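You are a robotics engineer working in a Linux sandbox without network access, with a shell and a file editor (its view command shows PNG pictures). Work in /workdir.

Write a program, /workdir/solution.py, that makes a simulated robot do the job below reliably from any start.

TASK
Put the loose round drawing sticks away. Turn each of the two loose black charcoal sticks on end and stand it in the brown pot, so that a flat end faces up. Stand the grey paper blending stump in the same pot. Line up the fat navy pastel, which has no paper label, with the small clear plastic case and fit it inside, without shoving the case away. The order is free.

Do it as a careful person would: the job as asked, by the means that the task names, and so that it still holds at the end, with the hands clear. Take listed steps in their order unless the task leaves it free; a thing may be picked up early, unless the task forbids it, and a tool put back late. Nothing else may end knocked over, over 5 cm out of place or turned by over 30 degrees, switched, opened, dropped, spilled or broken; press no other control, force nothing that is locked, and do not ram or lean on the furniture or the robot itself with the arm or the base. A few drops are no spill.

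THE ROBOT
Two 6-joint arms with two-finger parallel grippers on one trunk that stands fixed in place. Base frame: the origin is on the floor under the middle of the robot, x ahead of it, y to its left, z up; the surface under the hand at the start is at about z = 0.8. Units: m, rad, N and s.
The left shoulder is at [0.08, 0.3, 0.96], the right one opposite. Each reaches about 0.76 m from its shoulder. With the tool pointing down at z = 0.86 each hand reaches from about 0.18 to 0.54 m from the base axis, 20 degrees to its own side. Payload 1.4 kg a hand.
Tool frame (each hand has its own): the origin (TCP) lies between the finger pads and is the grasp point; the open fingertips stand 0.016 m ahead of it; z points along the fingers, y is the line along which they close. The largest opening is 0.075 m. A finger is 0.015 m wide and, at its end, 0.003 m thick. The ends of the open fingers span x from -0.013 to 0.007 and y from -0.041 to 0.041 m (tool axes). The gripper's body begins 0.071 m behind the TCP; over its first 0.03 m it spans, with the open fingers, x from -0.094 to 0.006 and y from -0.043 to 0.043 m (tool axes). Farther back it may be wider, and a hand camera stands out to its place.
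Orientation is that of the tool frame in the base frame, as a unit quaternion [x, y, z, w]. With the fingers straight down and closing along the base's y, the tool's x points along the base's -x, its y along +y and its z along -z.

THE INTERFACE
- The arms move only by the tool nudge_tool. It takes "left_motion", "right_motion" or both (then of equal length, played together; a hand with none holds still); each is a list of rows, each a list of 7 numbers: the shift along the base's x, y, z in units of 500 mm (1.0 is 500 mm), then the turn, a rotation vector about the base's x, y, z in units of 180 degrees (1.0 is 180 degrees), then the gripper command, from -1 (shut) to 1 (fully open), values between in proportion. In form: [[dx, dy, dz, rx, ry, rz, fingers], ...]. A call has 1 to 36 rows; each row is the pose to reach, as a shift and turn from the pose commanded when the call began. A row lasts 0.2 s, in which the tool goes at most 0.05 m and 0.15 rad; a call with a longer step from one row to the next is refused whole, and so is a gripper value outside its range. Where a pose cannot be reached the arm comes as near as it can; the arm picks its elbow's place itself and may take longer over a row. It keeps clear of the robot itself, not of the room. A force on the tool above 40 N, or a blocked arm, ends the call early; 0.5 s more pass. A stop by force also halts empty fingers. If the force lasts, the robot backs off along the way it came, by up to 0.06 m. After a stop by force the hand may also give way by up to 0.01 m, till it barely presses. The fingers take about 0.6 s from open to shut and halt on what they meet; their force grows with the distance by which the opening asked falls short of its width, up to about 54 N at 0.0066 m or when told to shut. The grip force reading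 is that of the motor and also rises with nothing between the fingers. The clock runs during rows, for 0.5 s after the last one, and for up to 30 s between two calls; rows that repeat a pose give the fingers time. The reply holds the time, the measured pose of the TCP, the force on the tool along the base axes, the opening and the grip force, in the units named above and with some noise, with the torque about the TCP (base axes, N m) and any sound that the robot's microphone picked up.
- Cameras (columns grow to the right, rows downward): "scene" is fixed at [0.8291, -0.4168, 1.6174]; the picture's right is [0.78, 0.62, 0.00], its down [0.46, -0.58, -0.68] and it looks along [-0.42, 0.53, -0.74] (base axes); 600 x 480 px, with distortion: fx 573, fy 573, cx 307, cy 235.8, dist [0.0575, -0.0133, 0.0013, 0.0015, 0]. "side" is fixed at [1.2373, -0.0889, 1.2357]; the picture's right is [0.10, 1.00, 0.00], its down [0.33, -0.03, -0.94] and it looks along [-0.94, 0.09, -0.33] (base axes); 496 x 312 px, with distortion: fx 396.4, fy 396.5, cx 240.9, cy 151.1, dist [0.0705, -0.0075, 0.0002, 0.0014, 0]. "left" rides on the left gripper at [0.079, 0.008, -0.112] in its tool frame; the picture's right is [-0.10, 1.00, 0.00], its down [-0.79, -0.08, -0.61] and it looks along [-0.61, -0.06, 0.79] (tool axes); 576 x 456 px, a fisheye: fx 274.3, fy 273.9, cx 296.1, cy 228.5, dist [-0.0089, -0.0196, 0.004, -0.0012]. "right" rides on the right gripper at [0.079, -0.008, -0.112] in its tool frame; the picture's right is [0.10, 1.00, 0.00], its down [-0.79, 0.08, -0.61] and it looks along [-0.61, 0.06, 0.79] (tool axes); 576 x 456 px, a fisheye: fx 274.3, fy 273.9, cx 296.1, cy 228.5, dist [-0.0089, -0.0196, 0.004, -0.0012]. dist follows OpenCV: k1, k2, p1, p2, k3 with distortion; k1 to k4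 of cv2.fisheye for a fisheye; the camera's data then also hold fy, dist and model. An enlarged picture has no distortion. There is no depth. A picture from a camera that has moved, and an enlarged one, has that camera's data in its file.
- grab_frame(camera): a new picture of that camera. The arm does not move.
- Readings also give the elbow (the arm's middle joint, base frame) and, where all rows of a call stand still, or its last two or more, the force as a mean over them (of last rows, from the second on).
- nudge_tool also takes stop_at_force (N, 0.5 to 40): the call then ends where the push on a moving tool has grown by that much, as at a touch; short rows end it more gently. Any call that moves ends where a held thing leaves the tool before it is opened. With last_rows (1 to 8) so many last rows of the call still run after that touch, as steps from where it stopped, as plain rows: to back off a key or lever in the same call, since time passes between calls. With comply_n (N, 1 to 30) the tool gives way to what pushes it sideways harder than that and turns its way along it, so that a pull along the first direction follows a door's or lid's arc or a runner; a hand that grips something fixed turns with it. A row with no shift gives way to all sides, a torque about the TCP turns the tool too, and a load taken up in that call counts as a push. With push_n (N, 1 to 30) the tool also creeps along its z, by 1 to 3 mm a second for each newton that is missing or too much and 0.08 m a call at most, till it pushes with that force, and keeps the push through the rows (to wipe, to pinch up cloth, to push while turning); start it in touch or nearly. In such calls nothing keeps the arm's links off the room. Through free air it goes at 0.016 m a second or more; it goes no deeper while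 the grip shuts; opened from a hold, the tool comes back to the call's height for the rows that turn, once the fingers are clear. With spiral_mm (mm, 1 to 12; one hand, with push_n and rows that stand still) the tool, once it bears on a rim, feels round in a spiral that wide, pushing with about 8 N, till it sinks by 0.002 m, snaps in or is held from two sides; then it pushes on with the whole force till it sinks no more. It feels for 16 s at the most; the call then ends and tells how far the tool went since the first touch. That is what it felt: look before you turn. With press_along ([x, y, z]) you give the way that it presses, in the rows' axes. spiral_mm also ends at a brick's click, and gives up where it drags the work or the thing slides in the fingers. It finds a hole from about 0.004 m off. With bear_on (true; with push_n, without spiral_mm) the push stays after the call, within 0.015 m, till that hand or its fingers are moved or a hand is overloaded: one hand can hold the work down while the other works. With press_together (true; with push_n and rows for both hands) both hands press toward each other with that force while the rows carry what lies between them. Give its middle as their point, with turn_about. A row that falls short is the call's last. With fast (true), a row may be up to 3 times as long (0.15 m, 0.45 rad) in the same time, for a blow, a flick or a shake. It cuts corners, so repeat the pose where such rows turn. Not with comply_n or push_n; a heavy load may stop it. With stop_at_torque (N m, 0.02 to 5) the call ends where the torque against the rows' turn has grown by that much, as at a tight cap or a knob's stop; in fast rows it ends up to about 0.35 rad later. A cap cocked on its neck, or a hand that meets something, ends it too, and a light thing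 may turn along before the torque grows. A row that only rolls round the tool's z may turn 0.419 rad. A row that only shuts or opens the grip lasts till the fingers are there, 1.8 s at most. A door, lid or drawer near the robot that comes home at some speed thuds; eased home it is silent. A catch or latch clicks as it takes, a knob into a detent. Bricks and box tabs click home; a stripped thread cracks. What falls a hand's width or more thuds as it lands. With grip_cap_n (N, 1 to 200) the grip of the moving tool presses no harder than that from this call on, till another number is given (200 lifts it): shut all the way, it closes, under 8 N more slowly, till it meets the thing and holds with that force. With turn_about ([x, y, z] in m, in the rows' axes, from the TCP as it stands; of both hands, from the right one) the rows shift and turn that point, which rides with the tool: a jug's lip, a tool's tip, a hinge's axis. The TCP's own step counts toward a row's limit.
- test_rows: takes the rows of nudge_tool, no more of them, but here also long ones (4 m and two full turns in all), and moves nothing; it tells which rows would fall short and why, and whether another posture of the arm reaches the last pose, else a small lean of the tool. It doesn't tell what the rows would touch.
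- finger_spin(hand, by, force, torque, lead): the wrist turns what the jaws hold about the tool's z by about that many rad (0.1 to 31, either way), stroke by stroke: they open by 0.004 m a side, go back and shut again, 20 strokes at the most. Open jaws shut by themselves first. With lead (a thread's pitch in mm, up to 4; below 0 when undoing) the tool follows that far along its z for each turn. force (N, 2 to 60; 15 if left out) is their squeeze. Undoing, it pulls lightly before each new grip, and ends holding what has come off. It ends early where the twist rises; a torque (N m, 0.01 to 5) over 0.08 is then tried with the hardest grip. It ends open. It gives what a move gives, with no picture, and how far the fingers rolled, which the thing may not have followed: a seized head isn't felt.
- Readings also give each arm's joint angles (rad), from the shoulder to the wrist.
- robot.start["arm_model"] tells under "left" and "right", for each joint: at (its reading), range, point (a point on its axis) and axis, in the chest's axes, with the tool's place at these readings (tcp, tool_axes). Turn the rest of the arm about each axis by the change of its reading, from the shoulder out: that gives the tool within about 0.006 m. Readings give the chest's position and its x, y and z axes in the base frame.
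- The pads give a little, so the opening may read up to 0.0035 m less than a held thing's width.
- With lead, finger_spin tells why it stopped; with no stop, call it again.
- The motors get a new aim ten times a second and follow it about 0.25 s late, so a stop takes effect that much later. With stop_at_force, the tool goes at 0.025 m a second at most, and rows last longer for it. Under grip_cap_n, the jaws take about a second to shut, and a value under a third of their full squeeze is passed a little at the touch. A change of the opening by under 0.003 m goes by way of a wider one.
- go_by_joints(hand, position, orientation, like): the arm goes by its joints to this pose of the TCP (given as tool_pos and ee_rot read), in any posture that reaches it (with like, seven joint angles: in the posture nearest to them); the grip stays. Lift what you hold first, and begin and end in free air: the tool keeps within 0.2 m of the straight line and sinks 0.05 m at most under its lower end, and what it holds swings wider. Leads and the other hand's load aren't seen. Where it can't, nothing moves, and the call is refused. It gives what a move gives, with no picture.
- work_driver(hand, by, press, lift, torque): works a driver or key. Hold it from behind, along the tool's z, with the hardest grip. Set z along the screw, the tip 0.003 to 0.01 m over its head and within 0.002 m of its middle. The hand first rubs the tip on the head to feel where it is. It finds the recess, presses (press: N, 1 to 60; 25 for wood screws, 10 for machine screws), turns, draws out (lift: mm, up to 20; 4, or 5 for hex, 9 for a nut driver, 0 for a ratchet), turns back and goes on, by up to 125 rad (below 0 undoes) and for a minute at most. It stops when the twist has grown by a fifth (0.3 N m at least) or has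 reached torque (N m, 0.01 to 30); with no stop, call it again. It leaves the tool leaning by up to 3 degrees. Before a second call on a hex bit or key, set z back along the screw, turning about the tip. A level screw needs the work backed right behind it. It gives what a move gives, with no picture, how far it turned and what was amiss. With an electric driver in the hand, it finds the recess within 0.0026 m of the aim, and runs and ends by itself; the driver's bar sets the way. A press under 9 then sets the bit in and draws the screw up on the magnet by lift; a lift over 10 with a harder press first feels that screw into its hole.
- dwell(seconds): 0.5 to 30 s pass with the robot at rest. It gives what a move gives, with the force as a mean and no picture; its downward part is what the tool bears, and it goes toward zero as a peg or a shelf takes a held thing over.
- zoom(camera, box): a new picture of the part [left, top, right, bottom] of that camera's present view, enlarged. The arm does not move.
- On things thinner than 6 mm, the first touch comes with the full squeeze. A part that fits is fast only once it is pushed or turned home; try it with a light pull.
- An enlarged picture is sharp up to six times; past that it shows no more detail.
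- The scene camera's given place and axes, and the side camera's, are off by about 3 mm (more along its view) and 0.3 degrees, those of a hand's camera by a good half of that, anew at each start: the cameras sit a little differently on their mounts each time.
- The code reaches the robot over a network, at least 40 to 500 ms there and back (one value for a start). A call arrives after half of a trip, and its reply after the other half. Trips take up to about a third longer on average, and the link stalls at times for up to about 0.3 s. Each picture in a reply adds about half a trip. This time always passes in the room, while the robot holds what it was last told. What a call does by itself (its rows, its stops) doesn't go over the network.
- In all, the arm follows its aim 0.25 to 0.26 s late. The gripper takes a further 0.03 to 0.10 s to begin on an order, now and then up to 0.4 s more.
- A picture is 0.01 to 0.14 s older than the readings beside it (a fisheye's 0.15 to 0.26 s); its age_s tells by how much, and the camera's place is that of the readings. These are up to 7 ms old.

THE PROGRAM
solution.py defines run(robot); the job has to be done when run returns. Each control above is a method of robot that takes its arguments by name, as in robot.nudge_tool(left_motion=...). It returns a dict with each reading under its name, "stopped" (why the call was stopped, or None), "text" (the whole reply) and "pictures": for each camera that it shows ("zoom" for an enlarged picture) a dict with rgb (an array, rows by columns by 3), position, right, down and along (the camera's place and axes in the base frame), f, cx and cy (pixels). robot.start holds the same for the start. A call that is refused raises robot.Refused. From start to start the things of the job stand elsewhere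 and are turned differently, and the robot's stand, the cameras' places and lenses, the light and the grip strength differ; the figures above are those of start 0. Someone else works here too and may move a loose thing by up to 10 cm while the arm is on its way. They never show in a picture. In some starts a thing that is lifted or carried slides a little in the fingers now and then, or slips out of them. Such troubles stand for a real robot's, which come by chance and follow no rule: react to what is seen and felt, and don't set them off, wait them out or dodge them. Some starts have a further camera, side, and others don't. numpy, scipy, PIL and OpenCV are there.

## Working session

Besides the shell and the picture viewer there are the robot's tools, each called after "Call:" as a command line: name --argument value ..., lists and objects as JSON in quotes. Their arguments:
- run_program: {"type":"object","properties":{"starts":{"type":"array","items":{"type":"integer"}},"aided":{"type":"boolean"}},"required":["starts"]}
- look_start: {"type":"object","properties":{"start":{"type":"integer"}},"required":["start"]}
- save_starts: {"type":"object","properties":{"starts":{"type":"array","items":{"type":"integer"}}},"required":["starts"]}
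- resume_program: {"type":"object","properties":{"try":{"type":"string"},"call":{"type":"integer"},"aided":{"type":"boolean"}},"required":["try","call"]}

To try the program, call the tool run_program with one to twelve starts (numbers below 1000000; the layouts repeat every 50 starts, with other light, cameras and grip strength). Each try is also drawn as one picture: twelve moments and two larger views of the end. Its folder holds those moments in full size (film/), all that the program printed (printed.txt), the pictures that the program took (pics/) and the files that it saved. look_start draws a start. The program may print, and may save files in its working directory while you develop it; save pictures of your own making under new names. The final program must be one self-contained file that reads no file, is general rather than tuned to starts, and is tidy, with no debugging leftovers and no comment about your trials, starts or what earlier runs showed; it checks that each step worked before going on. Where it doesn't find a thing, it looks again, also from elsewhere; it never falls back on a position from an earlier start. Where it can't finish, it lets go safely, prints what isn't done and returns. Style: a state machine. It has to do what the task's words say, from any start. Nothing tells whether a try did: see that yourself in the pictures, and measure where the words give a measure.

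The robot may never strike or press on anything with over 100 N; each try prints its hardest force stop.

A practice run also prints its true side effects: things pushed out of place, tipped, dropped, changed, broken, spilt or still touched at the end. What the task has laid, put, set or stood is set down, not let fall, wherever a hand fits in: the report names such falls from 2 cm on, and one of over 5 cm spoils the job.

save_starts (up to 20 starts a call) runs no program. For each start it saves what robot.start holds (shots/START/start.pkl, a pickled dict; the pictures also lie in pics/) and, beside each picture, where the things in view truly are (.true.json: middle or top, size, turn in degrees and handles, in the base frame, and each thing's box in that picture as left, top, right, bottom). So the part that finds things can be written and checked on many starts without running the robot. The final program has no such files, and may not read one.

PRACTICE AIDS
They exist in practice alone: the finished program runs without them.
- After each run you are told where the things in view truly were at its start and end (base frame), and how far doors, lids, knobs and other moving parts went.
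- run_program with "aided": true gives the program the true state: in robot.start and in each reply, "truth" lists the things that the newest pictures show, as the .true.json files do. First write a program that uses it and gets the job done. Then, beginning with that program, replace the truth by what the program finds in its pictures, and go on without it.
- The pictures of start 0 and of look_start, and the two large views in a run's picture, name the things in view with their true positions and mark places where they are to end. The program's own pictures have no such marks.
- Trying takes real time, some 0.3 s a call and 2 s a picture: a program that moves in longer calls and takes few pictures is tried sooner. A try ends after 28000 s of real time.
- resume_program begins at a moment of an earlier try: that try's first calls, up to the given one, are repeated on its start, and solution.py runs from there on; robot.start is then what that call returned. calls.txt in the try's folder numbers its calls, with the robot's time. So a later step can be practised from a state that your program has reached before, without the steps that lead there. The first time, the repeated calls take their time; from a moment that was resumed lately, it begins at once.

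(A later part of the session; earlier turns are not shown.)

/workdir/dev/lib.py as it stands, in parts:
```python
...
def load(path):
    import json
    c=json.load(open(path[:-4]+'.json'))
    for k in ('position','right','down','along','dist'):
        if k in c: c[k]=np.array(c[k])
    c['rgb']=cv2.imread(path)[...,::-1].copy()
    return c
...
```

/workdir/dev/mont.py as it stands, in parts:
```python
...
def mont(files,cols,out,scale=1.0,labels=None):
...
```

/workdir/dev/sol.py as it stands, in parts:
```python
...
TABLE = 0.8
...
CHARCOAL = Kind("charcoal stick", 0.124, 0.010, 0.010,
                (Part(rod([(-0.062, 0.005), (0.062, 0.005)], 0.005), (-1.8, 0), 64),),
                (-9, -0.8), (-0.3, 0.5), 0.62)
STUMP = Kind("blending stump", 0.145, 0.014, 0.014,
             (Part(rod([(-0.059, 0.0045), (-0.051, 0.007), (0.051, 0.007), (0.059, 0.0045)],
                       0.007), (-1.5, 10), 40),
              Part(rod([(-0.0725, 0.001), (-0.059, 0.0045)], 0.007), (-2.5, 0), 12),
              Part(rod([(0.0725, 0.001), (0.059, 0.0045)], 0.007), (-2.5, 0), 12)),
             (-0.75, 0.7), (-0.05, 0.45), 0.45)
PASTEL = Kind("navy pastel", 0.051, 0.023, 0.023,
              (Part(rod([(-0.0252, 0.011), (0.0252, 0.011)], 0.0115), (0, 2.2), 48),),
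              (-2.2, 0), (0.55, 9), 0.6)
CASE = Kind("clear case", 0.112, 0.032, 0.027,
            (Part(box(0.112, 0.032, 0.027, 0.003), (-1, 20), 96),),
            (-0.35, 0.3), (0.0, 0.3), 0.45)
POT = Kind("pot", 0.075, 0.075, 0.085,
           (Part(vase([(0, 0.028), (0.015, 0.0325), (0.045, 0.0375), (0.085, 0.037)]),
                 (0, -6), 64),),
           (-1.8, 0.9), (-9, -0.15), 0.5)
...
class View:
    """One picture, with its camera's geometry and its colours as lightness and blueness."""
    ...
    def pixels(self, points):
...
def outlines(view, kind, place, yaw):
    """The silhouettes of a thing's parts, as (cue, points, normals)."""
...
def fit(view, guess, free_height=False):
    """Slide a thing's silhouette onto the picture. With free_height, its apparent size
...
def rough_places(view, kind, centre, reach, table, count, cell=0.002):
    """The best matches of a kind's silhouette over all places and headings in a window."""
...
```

```bash
cd /workdir && ls -la . dev src runs && cat src/a_head.py && cat src/b_vision.py
```

```text
.:
total 36
drwxr-xr-x  8 agent agent 4096 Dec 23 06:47 .
drwxr-xr-x 22 root  root  4096 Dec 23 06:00 ..
drwxr-xr-x  3 agent agent 4096 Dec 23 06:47 dev
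drwxr-xr-x  2 agent agent 4096 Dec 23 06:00 pics
drwxr-xr-x 19 agent agent 4096 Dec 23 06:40 runs
drwxr-xr-x 52 agent agent 4096 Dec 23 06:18 shots
-rw-r--r--  1 agent agent 2585 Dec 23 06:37 solution.py
drwxr-xr-x  2 agent agent 4096 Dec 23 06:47 src
drwxr-xr-x  3 agent agent 4096 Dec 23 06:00 start0

dev:
total 2132
drwxr-xr-x 3 agent agent    4096 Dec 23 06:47 .
drwxr-xr-x 8 agent agent    4096 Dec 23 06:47 ..
drwxr-xr-x 2 agent agent    4096 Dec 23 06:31 __pycache__
-rw-r--r-- 1 agent agent      45 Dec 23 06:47 build.sh
-rw-r--r-- 1 agent agent    6136 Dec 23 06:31 lib.py
-rw-r--r-- 1 agent agent     927 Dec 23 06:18 ls.py
-rw-r--r-- 1 agent agent  982175 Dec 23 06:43 m1.png
-rw-r--r-- 1 agent agent 1124769 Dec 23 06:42 m2.png
-rw-r--r-- 1 agent agent     774 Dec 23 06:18 mont.py
-rw-r--r-- 1 agent agent   14320 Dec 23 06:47 sol.py
-rw-r--r-- 1 agent agent     903 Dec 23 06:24 t1.py
-rw-r--r-- 1 agent agent    1016 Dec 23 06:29 t2.py
-rw-r--r-- 1 agent agent     604 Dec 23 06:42 t3.py
-rw-r--r-- 1 agent agent    1348 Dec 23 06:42 t4.py
-rw-r--r-- 1 agent agent    1707 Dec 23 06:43 t5.py
-rw-r--r-- 1 agent agent    1525 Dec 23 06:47 v1.py

runs:
total 76
drwxr-xr-x 19 agent agent 4096 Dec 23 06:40 .
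drwxr-xr-x  8 agent agent 4096 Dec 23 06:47 ..
drwxr-xr-x  4 agent agent 4096 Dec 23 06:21 004_start0
drwxr-xr-x  4 agent agent 4096 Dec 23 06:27 005_start0
drwxr-xr-x  4 agent agent 4096 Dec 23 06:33 006_start0
drwxr-xr-x  4 agent agent 4096 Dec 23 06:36 007_start0
drwxr-xr-x  4 agent agent 4096 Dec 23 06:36 007_start1
drwxr-xr-x  4 agent agent 4096 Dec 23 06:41 008_start1
drwxr-xr-x  4 agent agent 4096 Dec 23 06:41 008_start12
drwxr-xr-x  4 agent agent 4096 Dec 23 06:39 008_start18
drwxr-xr-x  4 agent agent 4096 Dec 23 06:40 008_start2
drwxr-xr-x  4 agent agent 4096 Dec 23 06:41 008_start20
drwxr-xr-x  4 agent agent 4096 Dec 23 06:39 008_start22
drwxr-xr-x  4 agent agent 4096 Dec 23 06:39 008_start3
drwxr-xr-x  4 agent agent 4096 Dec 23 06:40 008_start5
drwxr-xr-x  4 agent agent 4096 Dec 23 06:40 008_start6
drwxr-xr-x  4 agent agent 4096 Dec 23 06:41 008_start7
drwxr-xr-x  4 agent agent 4096 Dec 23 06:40 008_start8
drwxr-xr-x  4 agent agent 4096 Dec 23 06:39 008_start9

src:
total 28
drwxr-xr-x 2 agent agent  4096 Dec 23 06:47 .
drwxr-xr-x 8 agent agent  4096 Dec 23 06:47 ..
-rw-r--r-- 1 agent agent   987 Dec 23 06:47 a_head.py
-rw-r--r-- 1 agent agent 13333 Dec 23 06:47 b_vision.py
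"""Put the loose drawing sticks away.

Two charcoal sticks and the blending stump are stood in the pot, and the navy
pastel is laid in its clear case. A state machine surveys the table, picks one
thing, stows it and surveys again, so a thing that was moved or has slipped is
simply found and fetched once more.
"""
from dataclasses import dataclass, field, replace

import cv2
import numpy as np
from scipy.spatial.transform import Rotation

UP = np.array([0.0, 0.0, 1.0])
TABLE = 0.8
FLOOR = TABLE + 0.004  # inner floor of both the pot and the case
POT_RIM = TABLE + 0.085
CASE_RIM = TABLE + 0.027


def heading(yaw):
    return np.array([np.cos(yaw), np.sin(yaw), 0.0])


def turn(vector):
    return Rotation.from_rotvec(vector).as_matrix()


def turn_between(start, end):
    return Rotation.from_matrix(end @ start.T).as_rotvec()


def line_angle(angle):
    """The angle between two undirected lines, within a quarter turn."""
    return (angle + np.pi / 2) % np.pi - np.pi / 2


# ------------------------------------------------------------------ the things

def rod(profile, axis_height):
    """Surface points of a lying round body, from (place along it, radius) pairs."""
    around = np.linspace(0, 2 * np.pi, 20, endpoint=False)
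    return np.array([[s, r * np.cos(a), axis_height + r * np.sin(a)]
                     for s, r in profile for a in around])


def vase(profile):
    """Surface points of a standing round body, from (height, radius) pairs."""
    around = np.linspace(0, 2 * np.pi, 36, endpoint=False)
    return np.array([[r * np.cos(a), r * np.sin(a), z] for z, r in profile for a in around])


def box(length, width, height, corner):
    """Surface points of a box with rounded upright edges."""
    return np.array([[sx * (length / 2 - corner + corner * np.cos(a)),
                      sy * (width / 2 - corner + corner * np.sin(a)), z]
                     for sx in (-1, 1) for sy in (-1, 1) for z in (0, height)
                     for a in np.linspace(0, np.pi / 2, 4)])


@dataclass(frozen=True, eq=False)
class Part:
    """A convex piece of a thing. Its cue weighs (lightness, blueness) so that
    the piece exceeds its surroundings by one or more."""
    points: np.ndarray
    cue: tuple
    probes: int


@dataclass(frozen=True, eq=False)
class Kind:
    """A sort of thing, with the ranges by which its colour differs from the table's."""
    name: str
    length: float
    width: float
    height: float
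    parts: tuple
    lightness: tuple
    blueness: tuple
    least_score: float


CHARCOAL = Kind("charcoal stick", 0.124, 0.010, 0.010,
                (Part(rod([(-0.062, 0.005), (0.062, 0.005)], 0.005), (-1.8, 0), 64),),
                (-9, -0.8), (-0.3, 0.5), 0.62)
STUMP = Kind("blending stump", 0.145, 0.014, 0.014,
             (Part(rod([(-0.059, 0.0045), (-0.051, 0.007), (0.051, 0.007), (0.059, 0.0045)],
                       0.007), (-1.5, 10), 40),
              Part(rod([(-0.0725, 0.001), (-0.059, 0.0045)], 0.007), (-2.5, 0), 12),
              Part(rod([(0.0725, 0.001), (0.059, 0.0045)], 0.007), (-2.5, 0), 12)),
             (-0.75, 0.7), (-0.05, 0.45), 0.45)
PASTEL = Kind("navy pastel", 0.051, 0.023, 0.023,
              (Part(rod([(-0.0252, 0.011), (0.0252, 0.011)], 0.0115), (0, 2.2), 48),),
              (-2.2, 0), (0.55, 9), 0.6)
CASE = Kind("clear case", 0.112, 0.032, 0.027,
            (Part(box(0.112, 0.032, 0.027, 0.003), (-1, 20), 96),),
            (-0.35, 0.3), (0.0, 0.3), 0.45)
POT = Kind("pot", 0.075, 0.075, 0.085,
           (Part(vase([(0, 0.028), (0.015, 0.0325), (0.045, 0.0375), (0.085, 0.037)]),
                 (0, -6), 64),),
           (-1.8, 0.9), (-9, -0.15), 0.5)


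@dataclass
class Thing:
    """A thing as seen: its middle on the table and the heading of its long axis."""
    kind: Kind
    place: np.ndarray
    yaw: float
    score: float = 0.0

    @property
    def middle(self):
        return self.place + UP * self.kind.height / 2

    def distance_to(self, points):
        """Level distance from points to the thing's footprint, taken as a capsule."""
        offset = (np.asarray(points) - self.place)[..., :2]
        axis = heading(self.yaw)[:2]
        half = (self.kind.length - self.kind.width) / 2
        along = np.clip(offset @ axis, -half, half)
        return np.linalg.norm(offset - along[..., None] * axis, axis=-1) - self.kind.width / 2


# ---------------------------------------------------------------------- seeing

class View:
    """One picture, with its camera's geometry and its colours as lightness and blueness."""

    def __init__(self, picture):
        self.picture = picture
        self.eye = np.asarray(picture["position"], float)
        self.axes = np.array([picture["right"], picture["down"], picture["along"]], float)
        logs = np.log(cv2.GaussianBlur(picture["rgb"].astype(np.float32), (0, 0), 0.7) + 8)
        self.colours = np.dstack([logs.mean(2), logs[..., 2] - logs[..., :2].mean(2)])
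        if picture.get("model") == "fisheye":
            rows, columns = np.indices(logs.shape[:2])
            radius = np.hypot(columns - picture["cx"], rows - picture["cy"])
            self.colours[radius > 1.02 * picture["f"]] = np.nan

    def pixels(self, points):
        picture = self.picture
        x, y, z = np.moveaxis((np.asarray(points) - self.eye) @ self.axes.T, -1, 0)
        k = picture.get("dist")
        if picture.get("model") == "fisheye":
            r = np.maximum(np.hypot(x, y), 1e-9)
            t = np.arctan2(r, z)
            gain = t * (1 + k[0] * t**2 + k[1] * t**4 + k[2] * t**6 + k[3] * t**8) / r
            x, y = x * gain, y * gain
        else:
            z = np.maximum(z, 1e-3)
            x, y = np.clip(x / z, -1.5, 1.5), np.clip(y / z, -1.5, 1.5)
            if k is not None:
                r2 = x * x + y * y
                gain = 1 + k[0] * r2 + k[1] * r2**2 + k[4] * r2**3
                x, y = (x * gain + 2 * k[2] * x * y + k[3] * (r2 + 2 * x * x),
                        y * gain + k[2] * (r2 + 2 * y * y) + 2 * k[3] * x * y)
        return np.stack([picture["cx"] + picture["f"] * x,
                         picture["cy"] + picture.get("fy", picture["f"]) * y], -1)

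    def sample(self, points):
        """Colours at a two-dimensional array of points; NaN where they aren't shown."""
        return cv2.remap(self.colours, self.pixels(points).astype(np.float32), None,
                         cv2.INTER_LINEAR, borderValue=(np.nan,) * 4)

    def hide(self, points, margin=5):
        """Blank out the convex body with these corner points."""
        hull = cv2.convexHull(np.int32(np.round(self.pixels(points))))
        mask = cv2.fillConvexPoly(np.zeros(self.colours.shape[:2], np.uint8), hull, 1)
        self.colours[cv2.dilate(mask, np.ones((2 * margin + 1,) * 2, np.uint8)) > 0] = np.nan

    def grain(self, point):
        """The size of a pixel at that point."""
        return np.linalg.norm(point - self.eye) / self.picture["f"]

    def onto_level(self, points, level):
        """Where the sight lines through points meet a level plane."""
        rays = points - self.eye
        return self.eye + rays * (level - self.eye[2]) / rays[..., 2:]


def outline(view, points, level, count):
    """Points and outward normals along a convex body's silhouette, cast onto a level.

    Corners get more than their share of points, so that a stick's ends count."""
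    flat = view.onto_level(points, level)[:, :2]
    hull = flat[cv2.convexHull(np.float32(flat * 1000), returnPoints=False)[:, 0]]
    edges = np.roll(hull, -1, 0) - hull
    lengths = np.linalg.norm(edges, axis=1) + 1e-9
    normals = np.column_stack([edges[:, 1], -edges[:, 0]]) / lengths[:, None]
    across = np.abs((hull - hull.mean(0)) @ normals.T).max(0)
    shares = lengths * across**0.55
    ends = np.cumsum(shares)
    marks = (np.arange(count) + 0.5) / count * ends[-1]
    edge = np.searchsorted(ends, marks)
    spots = hull[edge] + edges[edge] * (1 - (ends[edge] - marks) / shares[edge])[:, None]
    return (np.column_stack([spots, np.full(count, level)]),
            np.column_stack([normals[edge], np.zeros(count)]))


def outlines(view, kind, place, yaw):
    """The silhouettes of a thing's parts, as (cue, points, normals)."""
    c, s = np.cos(yaw), np.sin(yaw)
    spin = np.array([[c, s, 0], [-s, c, 0], [0, 0, 1]])
    level = place[2] + kind.height / 2
    return [(part.cue, *outline(view, place + part.points @ spin, level, part.probes))
            for part in kind.parts]


def evidence(view, kind, place, yaw, width):
    """For each point of the silhouette, how clearly the colour steps there (-1 to 1)."""
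    offsets = width * np.array([-1, -2, 1, 2])[:, None, None]
    steps = []
    for cue, spots, normals in outlines(view, kind, place, yaw):
        values = view.sample(spots + offsets * normals) @ np.float32(cue)
        steps.append(np.tanh(values[:2] - values[2:]).mean(0))
    return np.concatenate(steps)


def climb(score, start, strides, rounds=4):
    """Pattern search for the highest score; strides holds one trial step per row."""
    best, top = np.array(start, float), score(np.array(start, float))
    for halving in range(rounds):
        for _ in range(12):
            before = top
            for stride in np.concatenate([strides, -strides]) / 2**halving:
                value = score(best + stride)
                if value > top:
                    best, top = best + stride, value
            if top == before:
                break
    return best, top


def fit(view, guess, free_height=False):
    """Slide a thing's silhouette onto the picture. With free_height, its apparent size
    also tells how far below the camera it is."""
    kind = guess.kind
    width = max(0.0007, 0.8 * view.grain(guess.middle))
    state = np.append(guess.place, guess.yaw)
    along, across = heading(guess.yaw), heading(guess.yaw + np.pi / 2)
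    strides = [[*along, 0], [*across, 0]]
    if kind is not POT:
        strides.append([0, 0, 0, 2 / kind.length])
    if free_height:
        ray = guess.middle - view.eye
        strides.append([*(2 * ray / np.linalg.norm(ray)), 0])
    for probe, stride in ((max(width, 0.0015), 0.003), (width, 0.001)):
        def score(s):
            return np.nan_to_num(evidence(view, kind, s[:3], s[3], probe), nan=0.3).mean()
        state, _ = climb(score, state, stride * np.array(strides), 3)
    thing = Thing(kind, state[:3], state[3])
    steps = evidence(view, kind, thing.place, thing.yaw, max(width, 0.001))
    if np.isfinite(steps).mean() > 0.5 and has_colour(view, thing):
        thing.score = float(np.nanmean(steps))
    return thing


def has_colour(view, thing):
    """Does the inside of the silhouette differ from its surroundings as this kind does?"""
    kind = thing.kind
    _, spots, normals = outlines(view, kind, thing.place, thing.yaw)[0]
    inside = view.sample(spots - normals * kind.width * np.array([0.25, 0.4])[:, None, None])
    outside = view.sample(spots + normals * np.array([0.005, 0.009])[:, None, None])
    contrast = (inside - outside).reshape(-1, 2)
    contrast = contrast[np.isfinite(contrast[:, 0])]
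    if len(contrast) < 10:
        return False
    light, blue = np.median(contrast, 0)
    return (kind.lightness[0] < light < kind.lightness[1]
            and kind.blueness[0] < blue < kind.blueness[1])


def level_grid(centre, reach, cell, level):
    xs, ys = (np.arange(-r, r, cell) + c for c, r in zip(centre, reach))
    x, y = np.meshgrid(xs, ys, indexing="ij")
    return np.dstack([x, y, np.full_like(x, level)])


def rough_places(view, kind, centre, reach, table, count, cell=0.002):
    """The best matches of a kind's silhouette over all places and headings in a window."""
    pad = 60
    grid = level_grid(centre, np.add(reach, pad * cell), cell, table + kind.height / 2)
    colours = view.sample(grid)
    directions = 16
    slack = np.ones((5, 5) if kind.height > 0.025 else (3, 3), np.uint8)
    edges = {}
    for cue in {part.cue for part in kind.parts}:
        values = colours @ np.float32(cue)
        for k in range(directions):
            dx, dy, _ = 1.4 * heading(2 * np.pi * k / directions)
            inner, outer = (cv2.warpAffine(values, np.float32([[1, 0, s * dy], [0, 1, s * dx]]),
                                           values.shape[::-1], borderMode=cv2.BORDER_REPLICATE)
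                            for s in (1, -1))
            step = np.nan_to_num(np.tanh(0.7 * (inner - outer)), nan=0.15)
            edges[cue, k] = (step + cv2.dilate(step, slack)) / 2
    rows, columns = grid.shape[0] - 2 * pad, grid.shape[1] - 2 * pad
    best = np.full((rows, columns), -np.inf, np.float32)
    best_yaw = np.zeros((rows, columns))
    middle = np.array([*centre[:2], table])
    for yaw in [0.0] if kind is POT else np.arange(0, np.pi, 0.008 / kind.length):
        total = np.zeros((rows, columns), np.float32)
        for cue, spots, normals in outlines(view, kind, middle, yaw):
            shifts = np.clip(np.round((spots - middle)[:, :2] / cell), -pad, pad).astype(int) + pad
            facing = np.round(np.arctan2(normals[:, 1], normals[:, 0]) / (2 * np.pi) * directions)
            for (i, j), k in zip(shifts, facing.astype(int) % directions):
                total += edges[cue, k][i:i + rows, j:j + columns]
        best_yaw[total > best] = yaw
        best = np.maximum(best, total)
    guesses = []
    for _ in range(count):
        i, j = np.unravel_index(np.argmax(best), best.shape)
        guess = Thing(kind, np.array([*grid[i + pad, j + pad, :2], table]), best_yaw[i, j])
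        guesses.append(guess)
        best[guess.distance_to(grid[pad:-pad, pad:-pad]) < 0.003] = -np.inf
    return guesses


def find(view, kind, centre, reach, table=TABLE, count=6):
    """Things of one kind whose middles lie within reach of centre, the surest first."""
    fits = [fit(view, guess) for guess in rough_places(view, kind, centre, reach, table, count)]
    things = []
    for thing in sorted(fits, key=lambda t: -t.score):
        if thing.score >= kind.least_score and not any(is_same(thing, t) for t in things):
            things.append(thing)
    return things


def is_same(one, other):
    parallel = one.kind is POT or abs(line_angle(one.yaw - other.yaw)) < 0.25
    return parallel and other.distance_to(one.place) < 0.003
```

```bash
cd /workdir && cat dev/lib.py && cat dev/v1.py dev/build.sh dev/mont.py && cat solution.py
```

```text
import numpy as np, cv2
from scipy.spatial.transform import Rotation as Rot
UP=np.array([0,0,1.])
BASE={'left':np.array([0.06,0.3,0.96]),'right':np.array([0.06,-0.3,0.96])}
L0,L1,L2,L3=0.02,0.264,0.2522,0.074
WRIST=np.array([0.044,0,0.1663]); BEND=0.2404
LO=np.array([-2.5,-1.536,BEND,-1.536,-1.536,-2.059]); HI=np.array([2.5,2.059,3.054,1.536,1.536,2.059])
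def unit(v): v=np.asarray(v,float); return v/np.linalg.norm(v)
def fk(h,q):
    out=np.array([np.cos(q[0]),np.sin(q[0]),0]); n=np.cross(UP,out)
    d=lambda a: np.sin(a)*out+np.cos(a)*UP
    a=q[1]+q[2]+q[3]
    w=BASE[h]+L0*out+L1*d(q[1])+L2*d(q[1]+q[2]-BEND)+L3*d(a)
    z=np.cos(q[4])*d(a)+np.sin(q[4])*n
    x0=d(a+np.pi/2)
    x=np.cos(q[5])*x0+np.sin(q[5])*np.cross(z,x0)
    R=np.column_stack([x,np.cross(z,x),z])
    return w+R@WRIST,R
def ik(h,p,R):
    w=p-R@WRIST-BASE[h]
    az=np.arctan2(w[1],w[0]); out=np.array([np.cos(az),np.sin(az),0]); n=np.cross(UP,out)
    z=R[:,2]
    a=np.arctan2(z@out,z[2])%(2*np.pi)
    r=w@out-L0-L3*np.sin(a); v=w[2]-L3*np.cos(a)
    D=np.hypot(r,v); spare=L1+L2-D
    e=np.arccos(np.clip((D*D-L1*L1-L2*L2)/(2*L1*L2),-1,1))
    q2=np.arctan2(r,v)-np.arctan2(L2*np.sin(e),L1+L2*np.cos(e))
    x0=np.cos(a)*out-np.sin(a)*UP
    roll=np.arctan2(R[:,0]@np.cross(z,x0),R[:,0]@x0)
    return np.array([az,q2,e+BEND,a-q2-e-BEND,np.arcsin(np.clip(z@n,-1,1)),roll]),spare
def tool(yaw,b=0,r=0):
    """x toward yaw, fingers down; lean b toward +x, r about the x line"""
    d=np.array([np.cos(yaw),np.sin(yaw),0])
    R=np.column_stack([d,np.cross(-UP,d),-UP])
    return R@Rot.from_euler('XY',[r,b]).as_matrix()
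class Arm:
    def __init__(s,robot,h):
        s.robot=robot; s.h=h; s.grip=1; s.take(robot.start)
    def take(s,r):
        s.r=r
        if s.h+'_tool_pos' in r:
            s.p=np.array(r[s.h+'_tool_pos']); s.R=Rot.from_quat(r[s.h+'_ee_rot']).as_matrix(); s.gap=r[s.h+'_finger_gap']; s.f=np.array(r[s.h+'_ft_force'])
        return r
    def play(s,poses,**kw):
        rows=[list((p-s.p)/0.5)+list(Rot.from_matrix(R@s.R.T).as_rotvec()/np.pi)+[s.grip] for p,R in poses]
        return s.take(s.robot.nudge_tool(**{s.h+'_motion':[[float(x) for x in r] for r in rows]},**kw))
    def line(s,p,R=None,step=0.03,**kw):
        R=s.R if R is None else R; p=np.array(p,float)
        rv=Rot.from_matrix(R@s.R.T).as_rotvec()
        n=int(max(1,np.ceil(np.linalg.norm(p-s.p)/step),np.ceil(np.linalg.norm(rv)/0.12)))
        n=min(n,36)
        return s.play([(s.p+(p-s.p)*k/n,Rot.from_rotvec(rv*k/n).as_matrix()@s.R) for k in range(1,n+1)],**kw)
    def swing(s,p,R):
        p=np.array(p,float)
        q0,_=ik(s.h,s.p,s.R); q1,sp=ik(s.h,p,R)
        for n in range(2,37):
            P=[fk(s.h,q0+(q1-q0)*k/n) for k in range(n+1)]
            if max(max(np.linalg.norm(a[0]-b[0])/0.04,Rot.from_matrix(a[1]@b[1].T).magnitude()/0.13) for a,b in zip(P,P[1:]))<1: break
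        return s.play(P[1:])
    def fingers(s,gap,n=1,**kw):
        s.grip=float(np.clip(gap/0.0375-1,-1,1)); return s.play([(s.p,s.R)]*n,**kw)
    def err(s,p,R):
        return np.round((s.p-p)*1000,1),np.round(np.degrees(Rot.from_matrix(s.R@R.T).as_rotvec()),1)
def project(c,P):
    P=np.asarray(P,float)-c['position']
    x,y,z=P@c['right'],P@c['down'],P@c['along']
    k=c.get('dist')
    if c.get('model')=='fisheye':
        r=np.maximum(np.hypot(x,y),1e-9); t=np.arctan2(r,z)
        s=t*(1+k[0]*t**2+k[1]*t**4+k[2]*t**6+k[3]*t**8)/r
        x,y=x*s,y*s
    else:
        x,y=x/z,y/z
        if k is not None:
            r2=x*x+y*y; g=1+k[0]*r2+k[1]*r2**2+k[4]*r2**3
            x,y=x*g+2*k[2]*x*y+k[3]*(r2+2*x*x),y*g+k[2]*(r2+2*y*y)+2*k[3]*x*y
    return np.stack([c['cx']+c['f']*x,c['cy']+c.get('fy',c['f'])*y],-1)
def zoom_at(robot,cam,name,p,half=(50,40)):
    u,v=project(cam,p); H,W=cam['rgb'].shape[:2]
    u=np.clip(u,half[0],W-half[0]); v=np.clip(v,half[1],H-half[1])
    return robot.zoom(camera=name,box=[int(u-half[0]),int(v-half[1]),int(u+half[0]),int(v+half[1])])
def load(path):
    import json
    c=json.load(open(path[:-4]+'.json'))
    for k in ('position','right','down','along','dist'):
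        if k in c: c[k]=np.array(c[k])
    c['rgb']=cv2.imread(path)[...,::-1].copy()
    return c
class Arm:
    def __init__(s,robot,h):
        s.robot=robot; s.h=h; s.grip=1; s.take(robot.start); s.ap,s.aR=s.p,s.R
    def take(s,r):
        s.r=r
        s.p=np.array(r[s.h+'_tool_pos']); s.R=Rot.from_quat(r[s.h+'_ee_rot']).as_matrix(); s.gap=r[s.h+'_finger_gap']; s.f=np.array(r[s.h+'_ft_force'])
        return r
    def play(s,poses,hold=1,**kw):
        poses=poses+[poses[-1]]*hold
        rows=[list((p-s.ap)/0.5)+list(Rot.from_matrix(R@s.aR.T).as_rotvec()/np.pi)+[s.grip] for p,R in poses]
        r=s.take(s.robot.nudge_tool(**{s.h+'_motion':[[float(x) for x in r] for r in rows]},**kw))
        s.ap,s.aR=(s.p,s.R) if r['stopped'] else poses[-1]
        if r['stopped']: print('STOP',r['stopped'])
        return r
    def line(s,p,R=None,step=0.02,hold=1,**kw):
        R=s.aR if R is None else R; p=np.array(p,float)
        rv=Rot.from_matrix(R@s.aR.T).as_rotvec()
        n=int(max(1,np.ceil(np.linalg.norm(p-s.ap)/step),np.ceil(np.linalg.norm(rv)/0.12)))
        n=min(n,34)
        return s.play([(s.ap+(p-s.ap)*k/n,Rot.from_rotvec(rv*k/n).as_matrix()@s.aR) for k in range(1,n+1)],hold,**kw)
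    def swing(s,p,R):
        p=np.array(p,float)
        q0,_=ik(s.h,s.ap,s.aR); q1,sp=ik(s.h,p,R)
        for n in range(2,35):
            P=[fk(s.h,q0+(q1-q0)*k/n) for k in range(n+1)]
            if max(max(np.linalg.norm(a[0]-b[0])/0.035,Rot.from_matrix(a[1]@b[1].T).magnitude()/0.13) for a,b in zip(P,P[1:]))<1: break
        return s.play(P[1:],2)
    def settle(s,p,R,tol=0.001,n=3):
        for k in range(n):
            if np.linalg.norm(p-s.p)<tol: break
            s.line(s.ap+p-s.p,R@s.R.T@s.aR)
    def fingers(s,gap,**kw):
        s.grip=float(np.clip(gap/0.0375-1,-1,1)); return s.play([(s.ap,s.aR)],0,**kw)
    def err(s,p=None,R=None):
        if p is None: p,R=s.ap,s.aR
        return ' '.join('%.1f'%x for x in (s.p-p)*1000)+' | '+' '.join('%.1f'%x for x in np.degrees(Rot.from_matrix(s.R@R.T).as_rotvec()))
import sys,time; sys.path.insert(0,'dev')
from sol import *
import sol,pickle,glob,json
NAMES={CHARCOAL:'charcoal stick',STUMP:'paper blending stump',PASTEL:'fat pastel',CASE:'clear case',POT:'brush water pot'}
def truth(s):
    d={}
    for f in glob.glob(f'shots/{s%50}/pics/*.true.json'):
        for t in json.load(open(f))['things']: d[(t['name'],tuple(t.get('centre',t.get('top'))))]=t
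    return {k:[(np.array(key[1]),np.radians(t['yaw'])) for key,t in d.items() if key[0]==n] for k,n in NAMES.items()}
def report(v,T,kinds=NAMES):
    o=''
    for k in kinds:
        c,r=((0.72,0.03),(0.22,0.3)) if k is POT else ((0.47,0.0),(0.3,0.42))
        fits=sorted([fit(v,g) for g in rough_places(v,k,c,r,TABLE,6)],key=lambda t:-t.score)
        o+='| '+k.name[:4]+' '
        used=set()
        for p,y in T[k]:
            m=[i for i,t in enumerate(fits) if np.linalg.norm((t.place-p)[:2])<0.03]
            if m:
                t=fits[m[0]]; used|=set(m); o+='%.2f(%2.0f,%1.0f) '%(t.score,1000*np.linalg.norm((t.place-p)[:2]),0 if k is POT else abs(np.degrees(line_angle(t.yaw-y))))
            else: o+='--MISSED-- '
        f=[t for i,t in enumerate(fits) if i not in used]
        o+='f%.2f'%(f[0].score if f else 0)+('!' if f and f[0].score>k.least_score else ' ')
    return o
if __name__=='__main__':
  for s in range(int(sys.argv[1]),int(sys.argv[2])):
    st=pickle.load(open(f'shots/{s}/start.pkl','rb')); t0=time.time()
    print('%2d'%s,report(View(st['pictures']['scene']),truth(s)),'%.1f'%(time.time()-t0))
cd /workdir; cat src/[a-z]_*.py > dev/sol.py
import sys,cv2,numpy as np
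def mont(files,cols,out,scale=1.0,labels=None):
    ims=[cv2.imread(f) if isinstance(f,str) else f for f in files]
    h=max(i.shape[0] for i in ims); w=max(i.shape[1] for i in ims)
    rows=(len(ims)+cols-1)//cols
    M=np.zeros((rows*h,cols*w,3),np.uint8)
    for k,i in enumerate(ims):
        r,c=divmod(k,cols); M[r*h:r*h+i.shape[0],c*w:c*w+i.shape[1]]=i
        l=labels[k] if labels else (files[k] if isinstance(files[k],str) else str(k))
        cv2.putText(M,l[-40:],(c*w+5,r*h+18),0,0.55,(0,255,0),2)
    if scale!=1: M=cv2.resize(M,None,fx=scale,fy=scale,interpolation=cv2.INTER_AREA if scale<1 else cv2.INTER_CUBIC)
    cv2.imwrite(out,M)
if __name__=='__main__':
    mont(sys.argv[4:],int(sys.argv[1]),sys.argv[3],float(sys.argv[2]))
import sys; sys.path.insert(0,'/workdir/dev')
from lib import *
import pickle, os, json, glob
def run(robot):
    s=robot.start; P=s['pictures']; D=[]
    known={}
    def keep(tag,r,A=None):
        for t in r['truth']: 
            if 'centre' in t: known[(t['name'],round(t['centre'][0],2),round(t['centre'][1],2))]=t
            else: known[('cc',0,0)]=t
        D.append(dict(tag=tag,pic=list(r['pictures'].values())[0],hand=A and A.h,p=A and A.p,R=A and A.R,gap=A and A.gap))
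    def find(n): return [t for k,t in known.items() if k[0]==n]
    arms={h:Arm(robot,h) for h in ('left','right')}
    def park(A):
        sg=1 if A.h=='left' else -1
        A.swing([0.22,sg*0.47,0.95],tool(np.pi+sg*0.8))
    for A in arms.values(): park(A)
    keep('start',s)
    keep('scene',robot.grab_frame(camera='scene'))
    if 'side' in P: keep('side',robot.grab_frame(camera='side'))
    if not find('clear pastel case'):
        A=arms['right']; A.swing([0.42,-0.15,0.97],tool(np.pi)); keep('search',robot.grab_frame(camera='right'),A); park(A)
    def pose(c,yaws,b0):
        o=[]
        for h in arms:
            for y in yaws:
                for b in range(-30,21,5):
                    for r in range(-18,19,3):
                        R=tool(y,np.radians(b),np.radians(r)); ok=True
                        for dz in (0,0.04):
                            q,sp=ik(h,c+UP*dz,R); ok=ok and sp>0.004 and (q>LO+0.02).all() and (q<HI-0.06).all()
                        if ok: o.append((abs(b-b0)+3*abs(r)+abs(q[5])+3*abs(q[0]),h,R))
        return min(o,key=lambda x:x[0])[1:]
    for n in ('clear pastel case','brush water pot','paper blending stump','fat pastel'):
        for t in find(n): keep('z_'+n,zoom_at(robot,P['scene'],'scene',t['centre'],(75,60)))
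    last=None
    for n,z,b0,gap in (('fat pastel',0.862,10,0.075),('clear pastel case',0.862,10,0.051),('paper blending stump',0.85,20,0.035),('charcoal stick',0.85,20,0.03)):
        if not find(n): print('no',n); continue
        t=find(n)[0]; c=np.array(t['centre']); c[2]=z; y=np.radians(t['yaw'])+(np.pi/2 if z>0.855 else 0)
        h,R=pose(c,(y,y+np.pi),b0); A=arms[h]
        if z<0.855: c[:2]-=0.03*R[:2,0]
        if last is not None and last is not A: park(last)
        A.grip=gap/0.0375-1
        A.swing(c+UP*0.05,R); keep('hi_'+n,robot.grab_frame(camera=h),A)
        A.line(c); keep('lo_'+n,robot.grab_frame(camera=h),A)
        if n[0]=='c' and z>0.855: keep('lz_'+n,robot.zoom(camera=h,box=[146,68,446,288]),A)
        A.line(c+UP*0.05); last=A
    pickle.dump(dict(D=D,known=known),open('data.pkl','wb'))
```

View /workdir/start0/pics/000_scene.png

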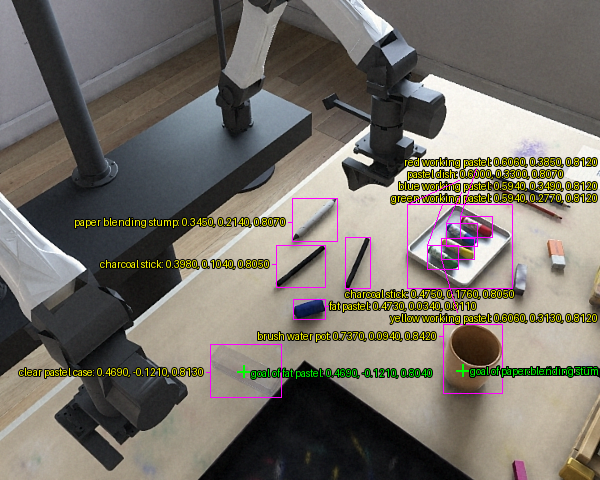

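```bash
cd /workdir && python3 - <<'E'
import sys; sys.path.insert(0,'dev')
from mont import mont
import pickle,cv2
ims=[];L=[]
for s in (1,2,3,5,6,7):
    D=pickle.load(open(f'runs/008_start{s}/data.pkl','rb'))['D']
    for d in D:
        if d['tag']=='scene': ims.append(d['pic']['rgb'][...,::-1].copy()); L.append(str(s))
mont(ims,3,'dev/m1.png',1.0,L)
E
```

```text
(no output)
```

View /workdir/dev/m1.png

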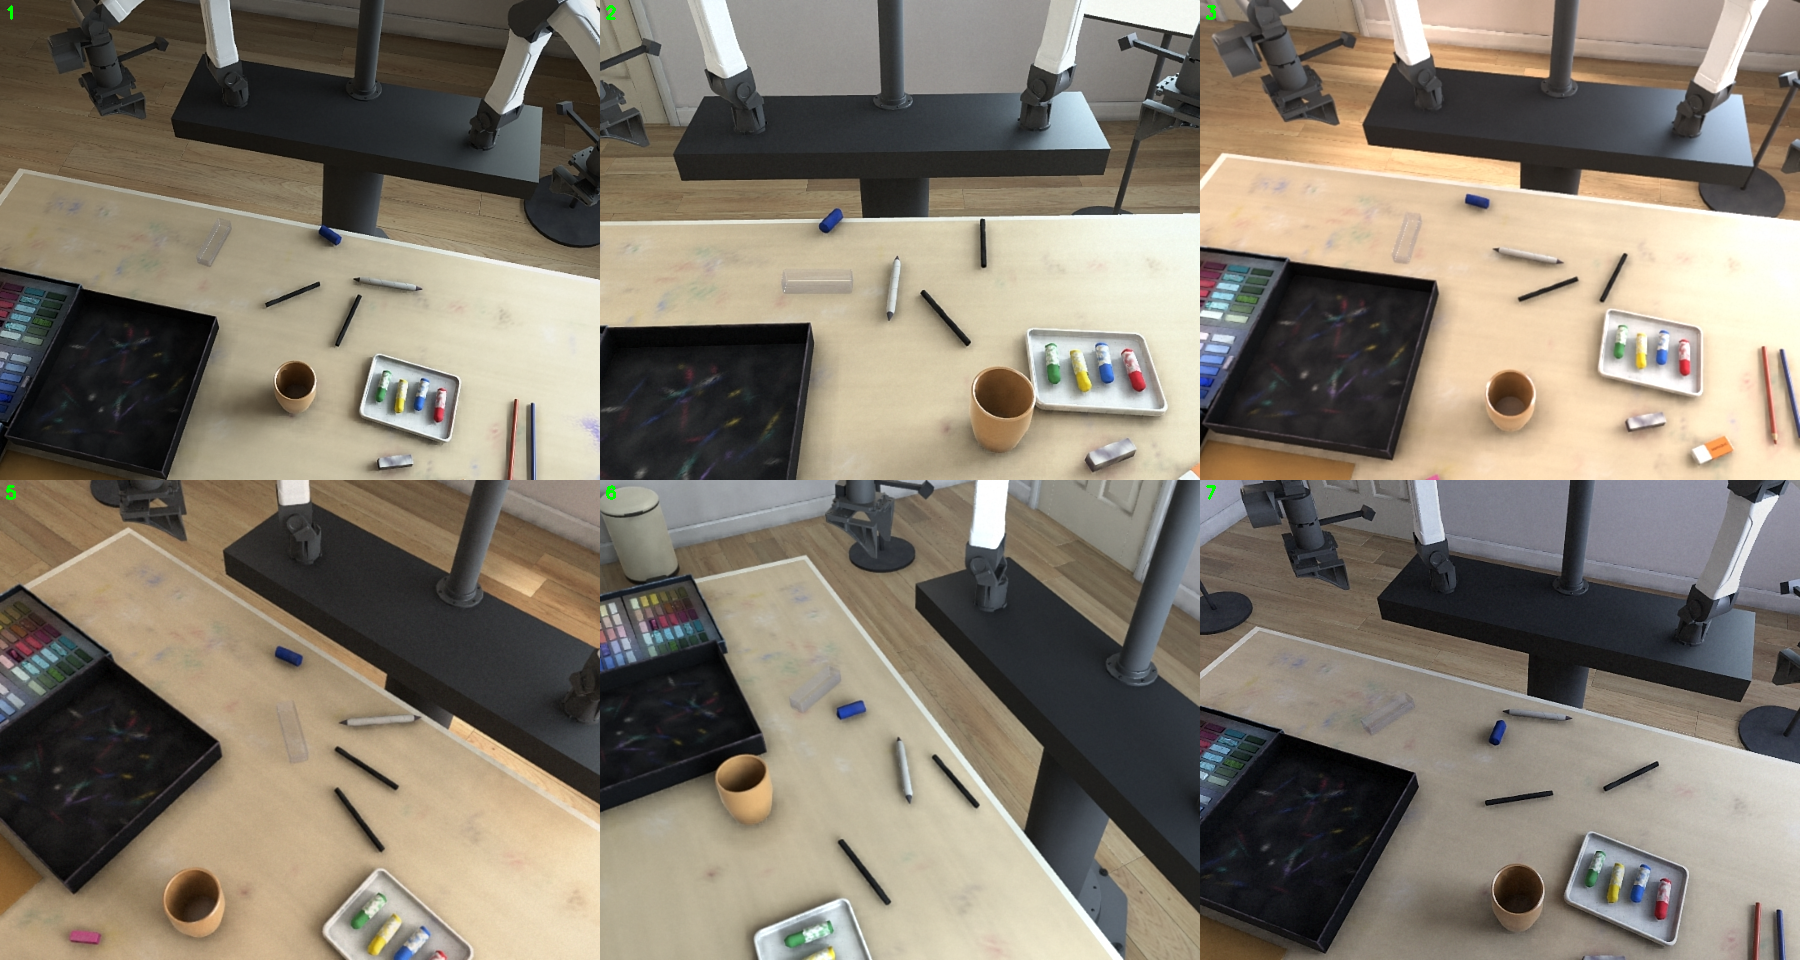

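```bash
cd /workdir && cat > dev/v2.py <<'E'
import sys,time; sys.path.insert(0,'dev')
from sol import *
from v1 import truth
from mont import mont
import pickle
def draw(v,things,im=None,cols=None):
    im=v.picture['rgb'][...,::-1].copy() if im is None else im
    for t in things:
        col={CASE:(0,0,255),STUMP:(255,0,0),CHARCOAL:(0,255,255),PASTEL:(0,255,0),POT:(255,0,255)}[t.kind]
        for cue,sp,n in outlines(v,t.kind,t.place,t.yaw):
            cv2.polylines(im,[np.int32(v.pixels(sp)*16)],True,col,1,cv2.LINE_AA,4)
        u=v.pixels(t.place); cv2.putText(im,'%.2f'%t.score,(int(u[0])+8,int(u[1])-8),0,0.4,col,1)
    return im
if __name__=='__main__':
    ims=[]
    for s in map(int,sys.argv[1:]):
        st=pickle.load(open(f'shots/{s}/start.pkl','rb')); v=View(st['pictures']['scene'])
        ims.append(draw(v,[fit(v,g) for k in (CASE,STUMP) for g in rough_places(v,k,(0.47,0),(0.3,0.42),TABLE,6)]))
    mont(ims,3,'dev/m1.png',1.0,sys.argv[1:])
E
sh dev/build.sh; python3 dev/v2.py 0 1 3 11 26 40
```

```text
(no output)
```

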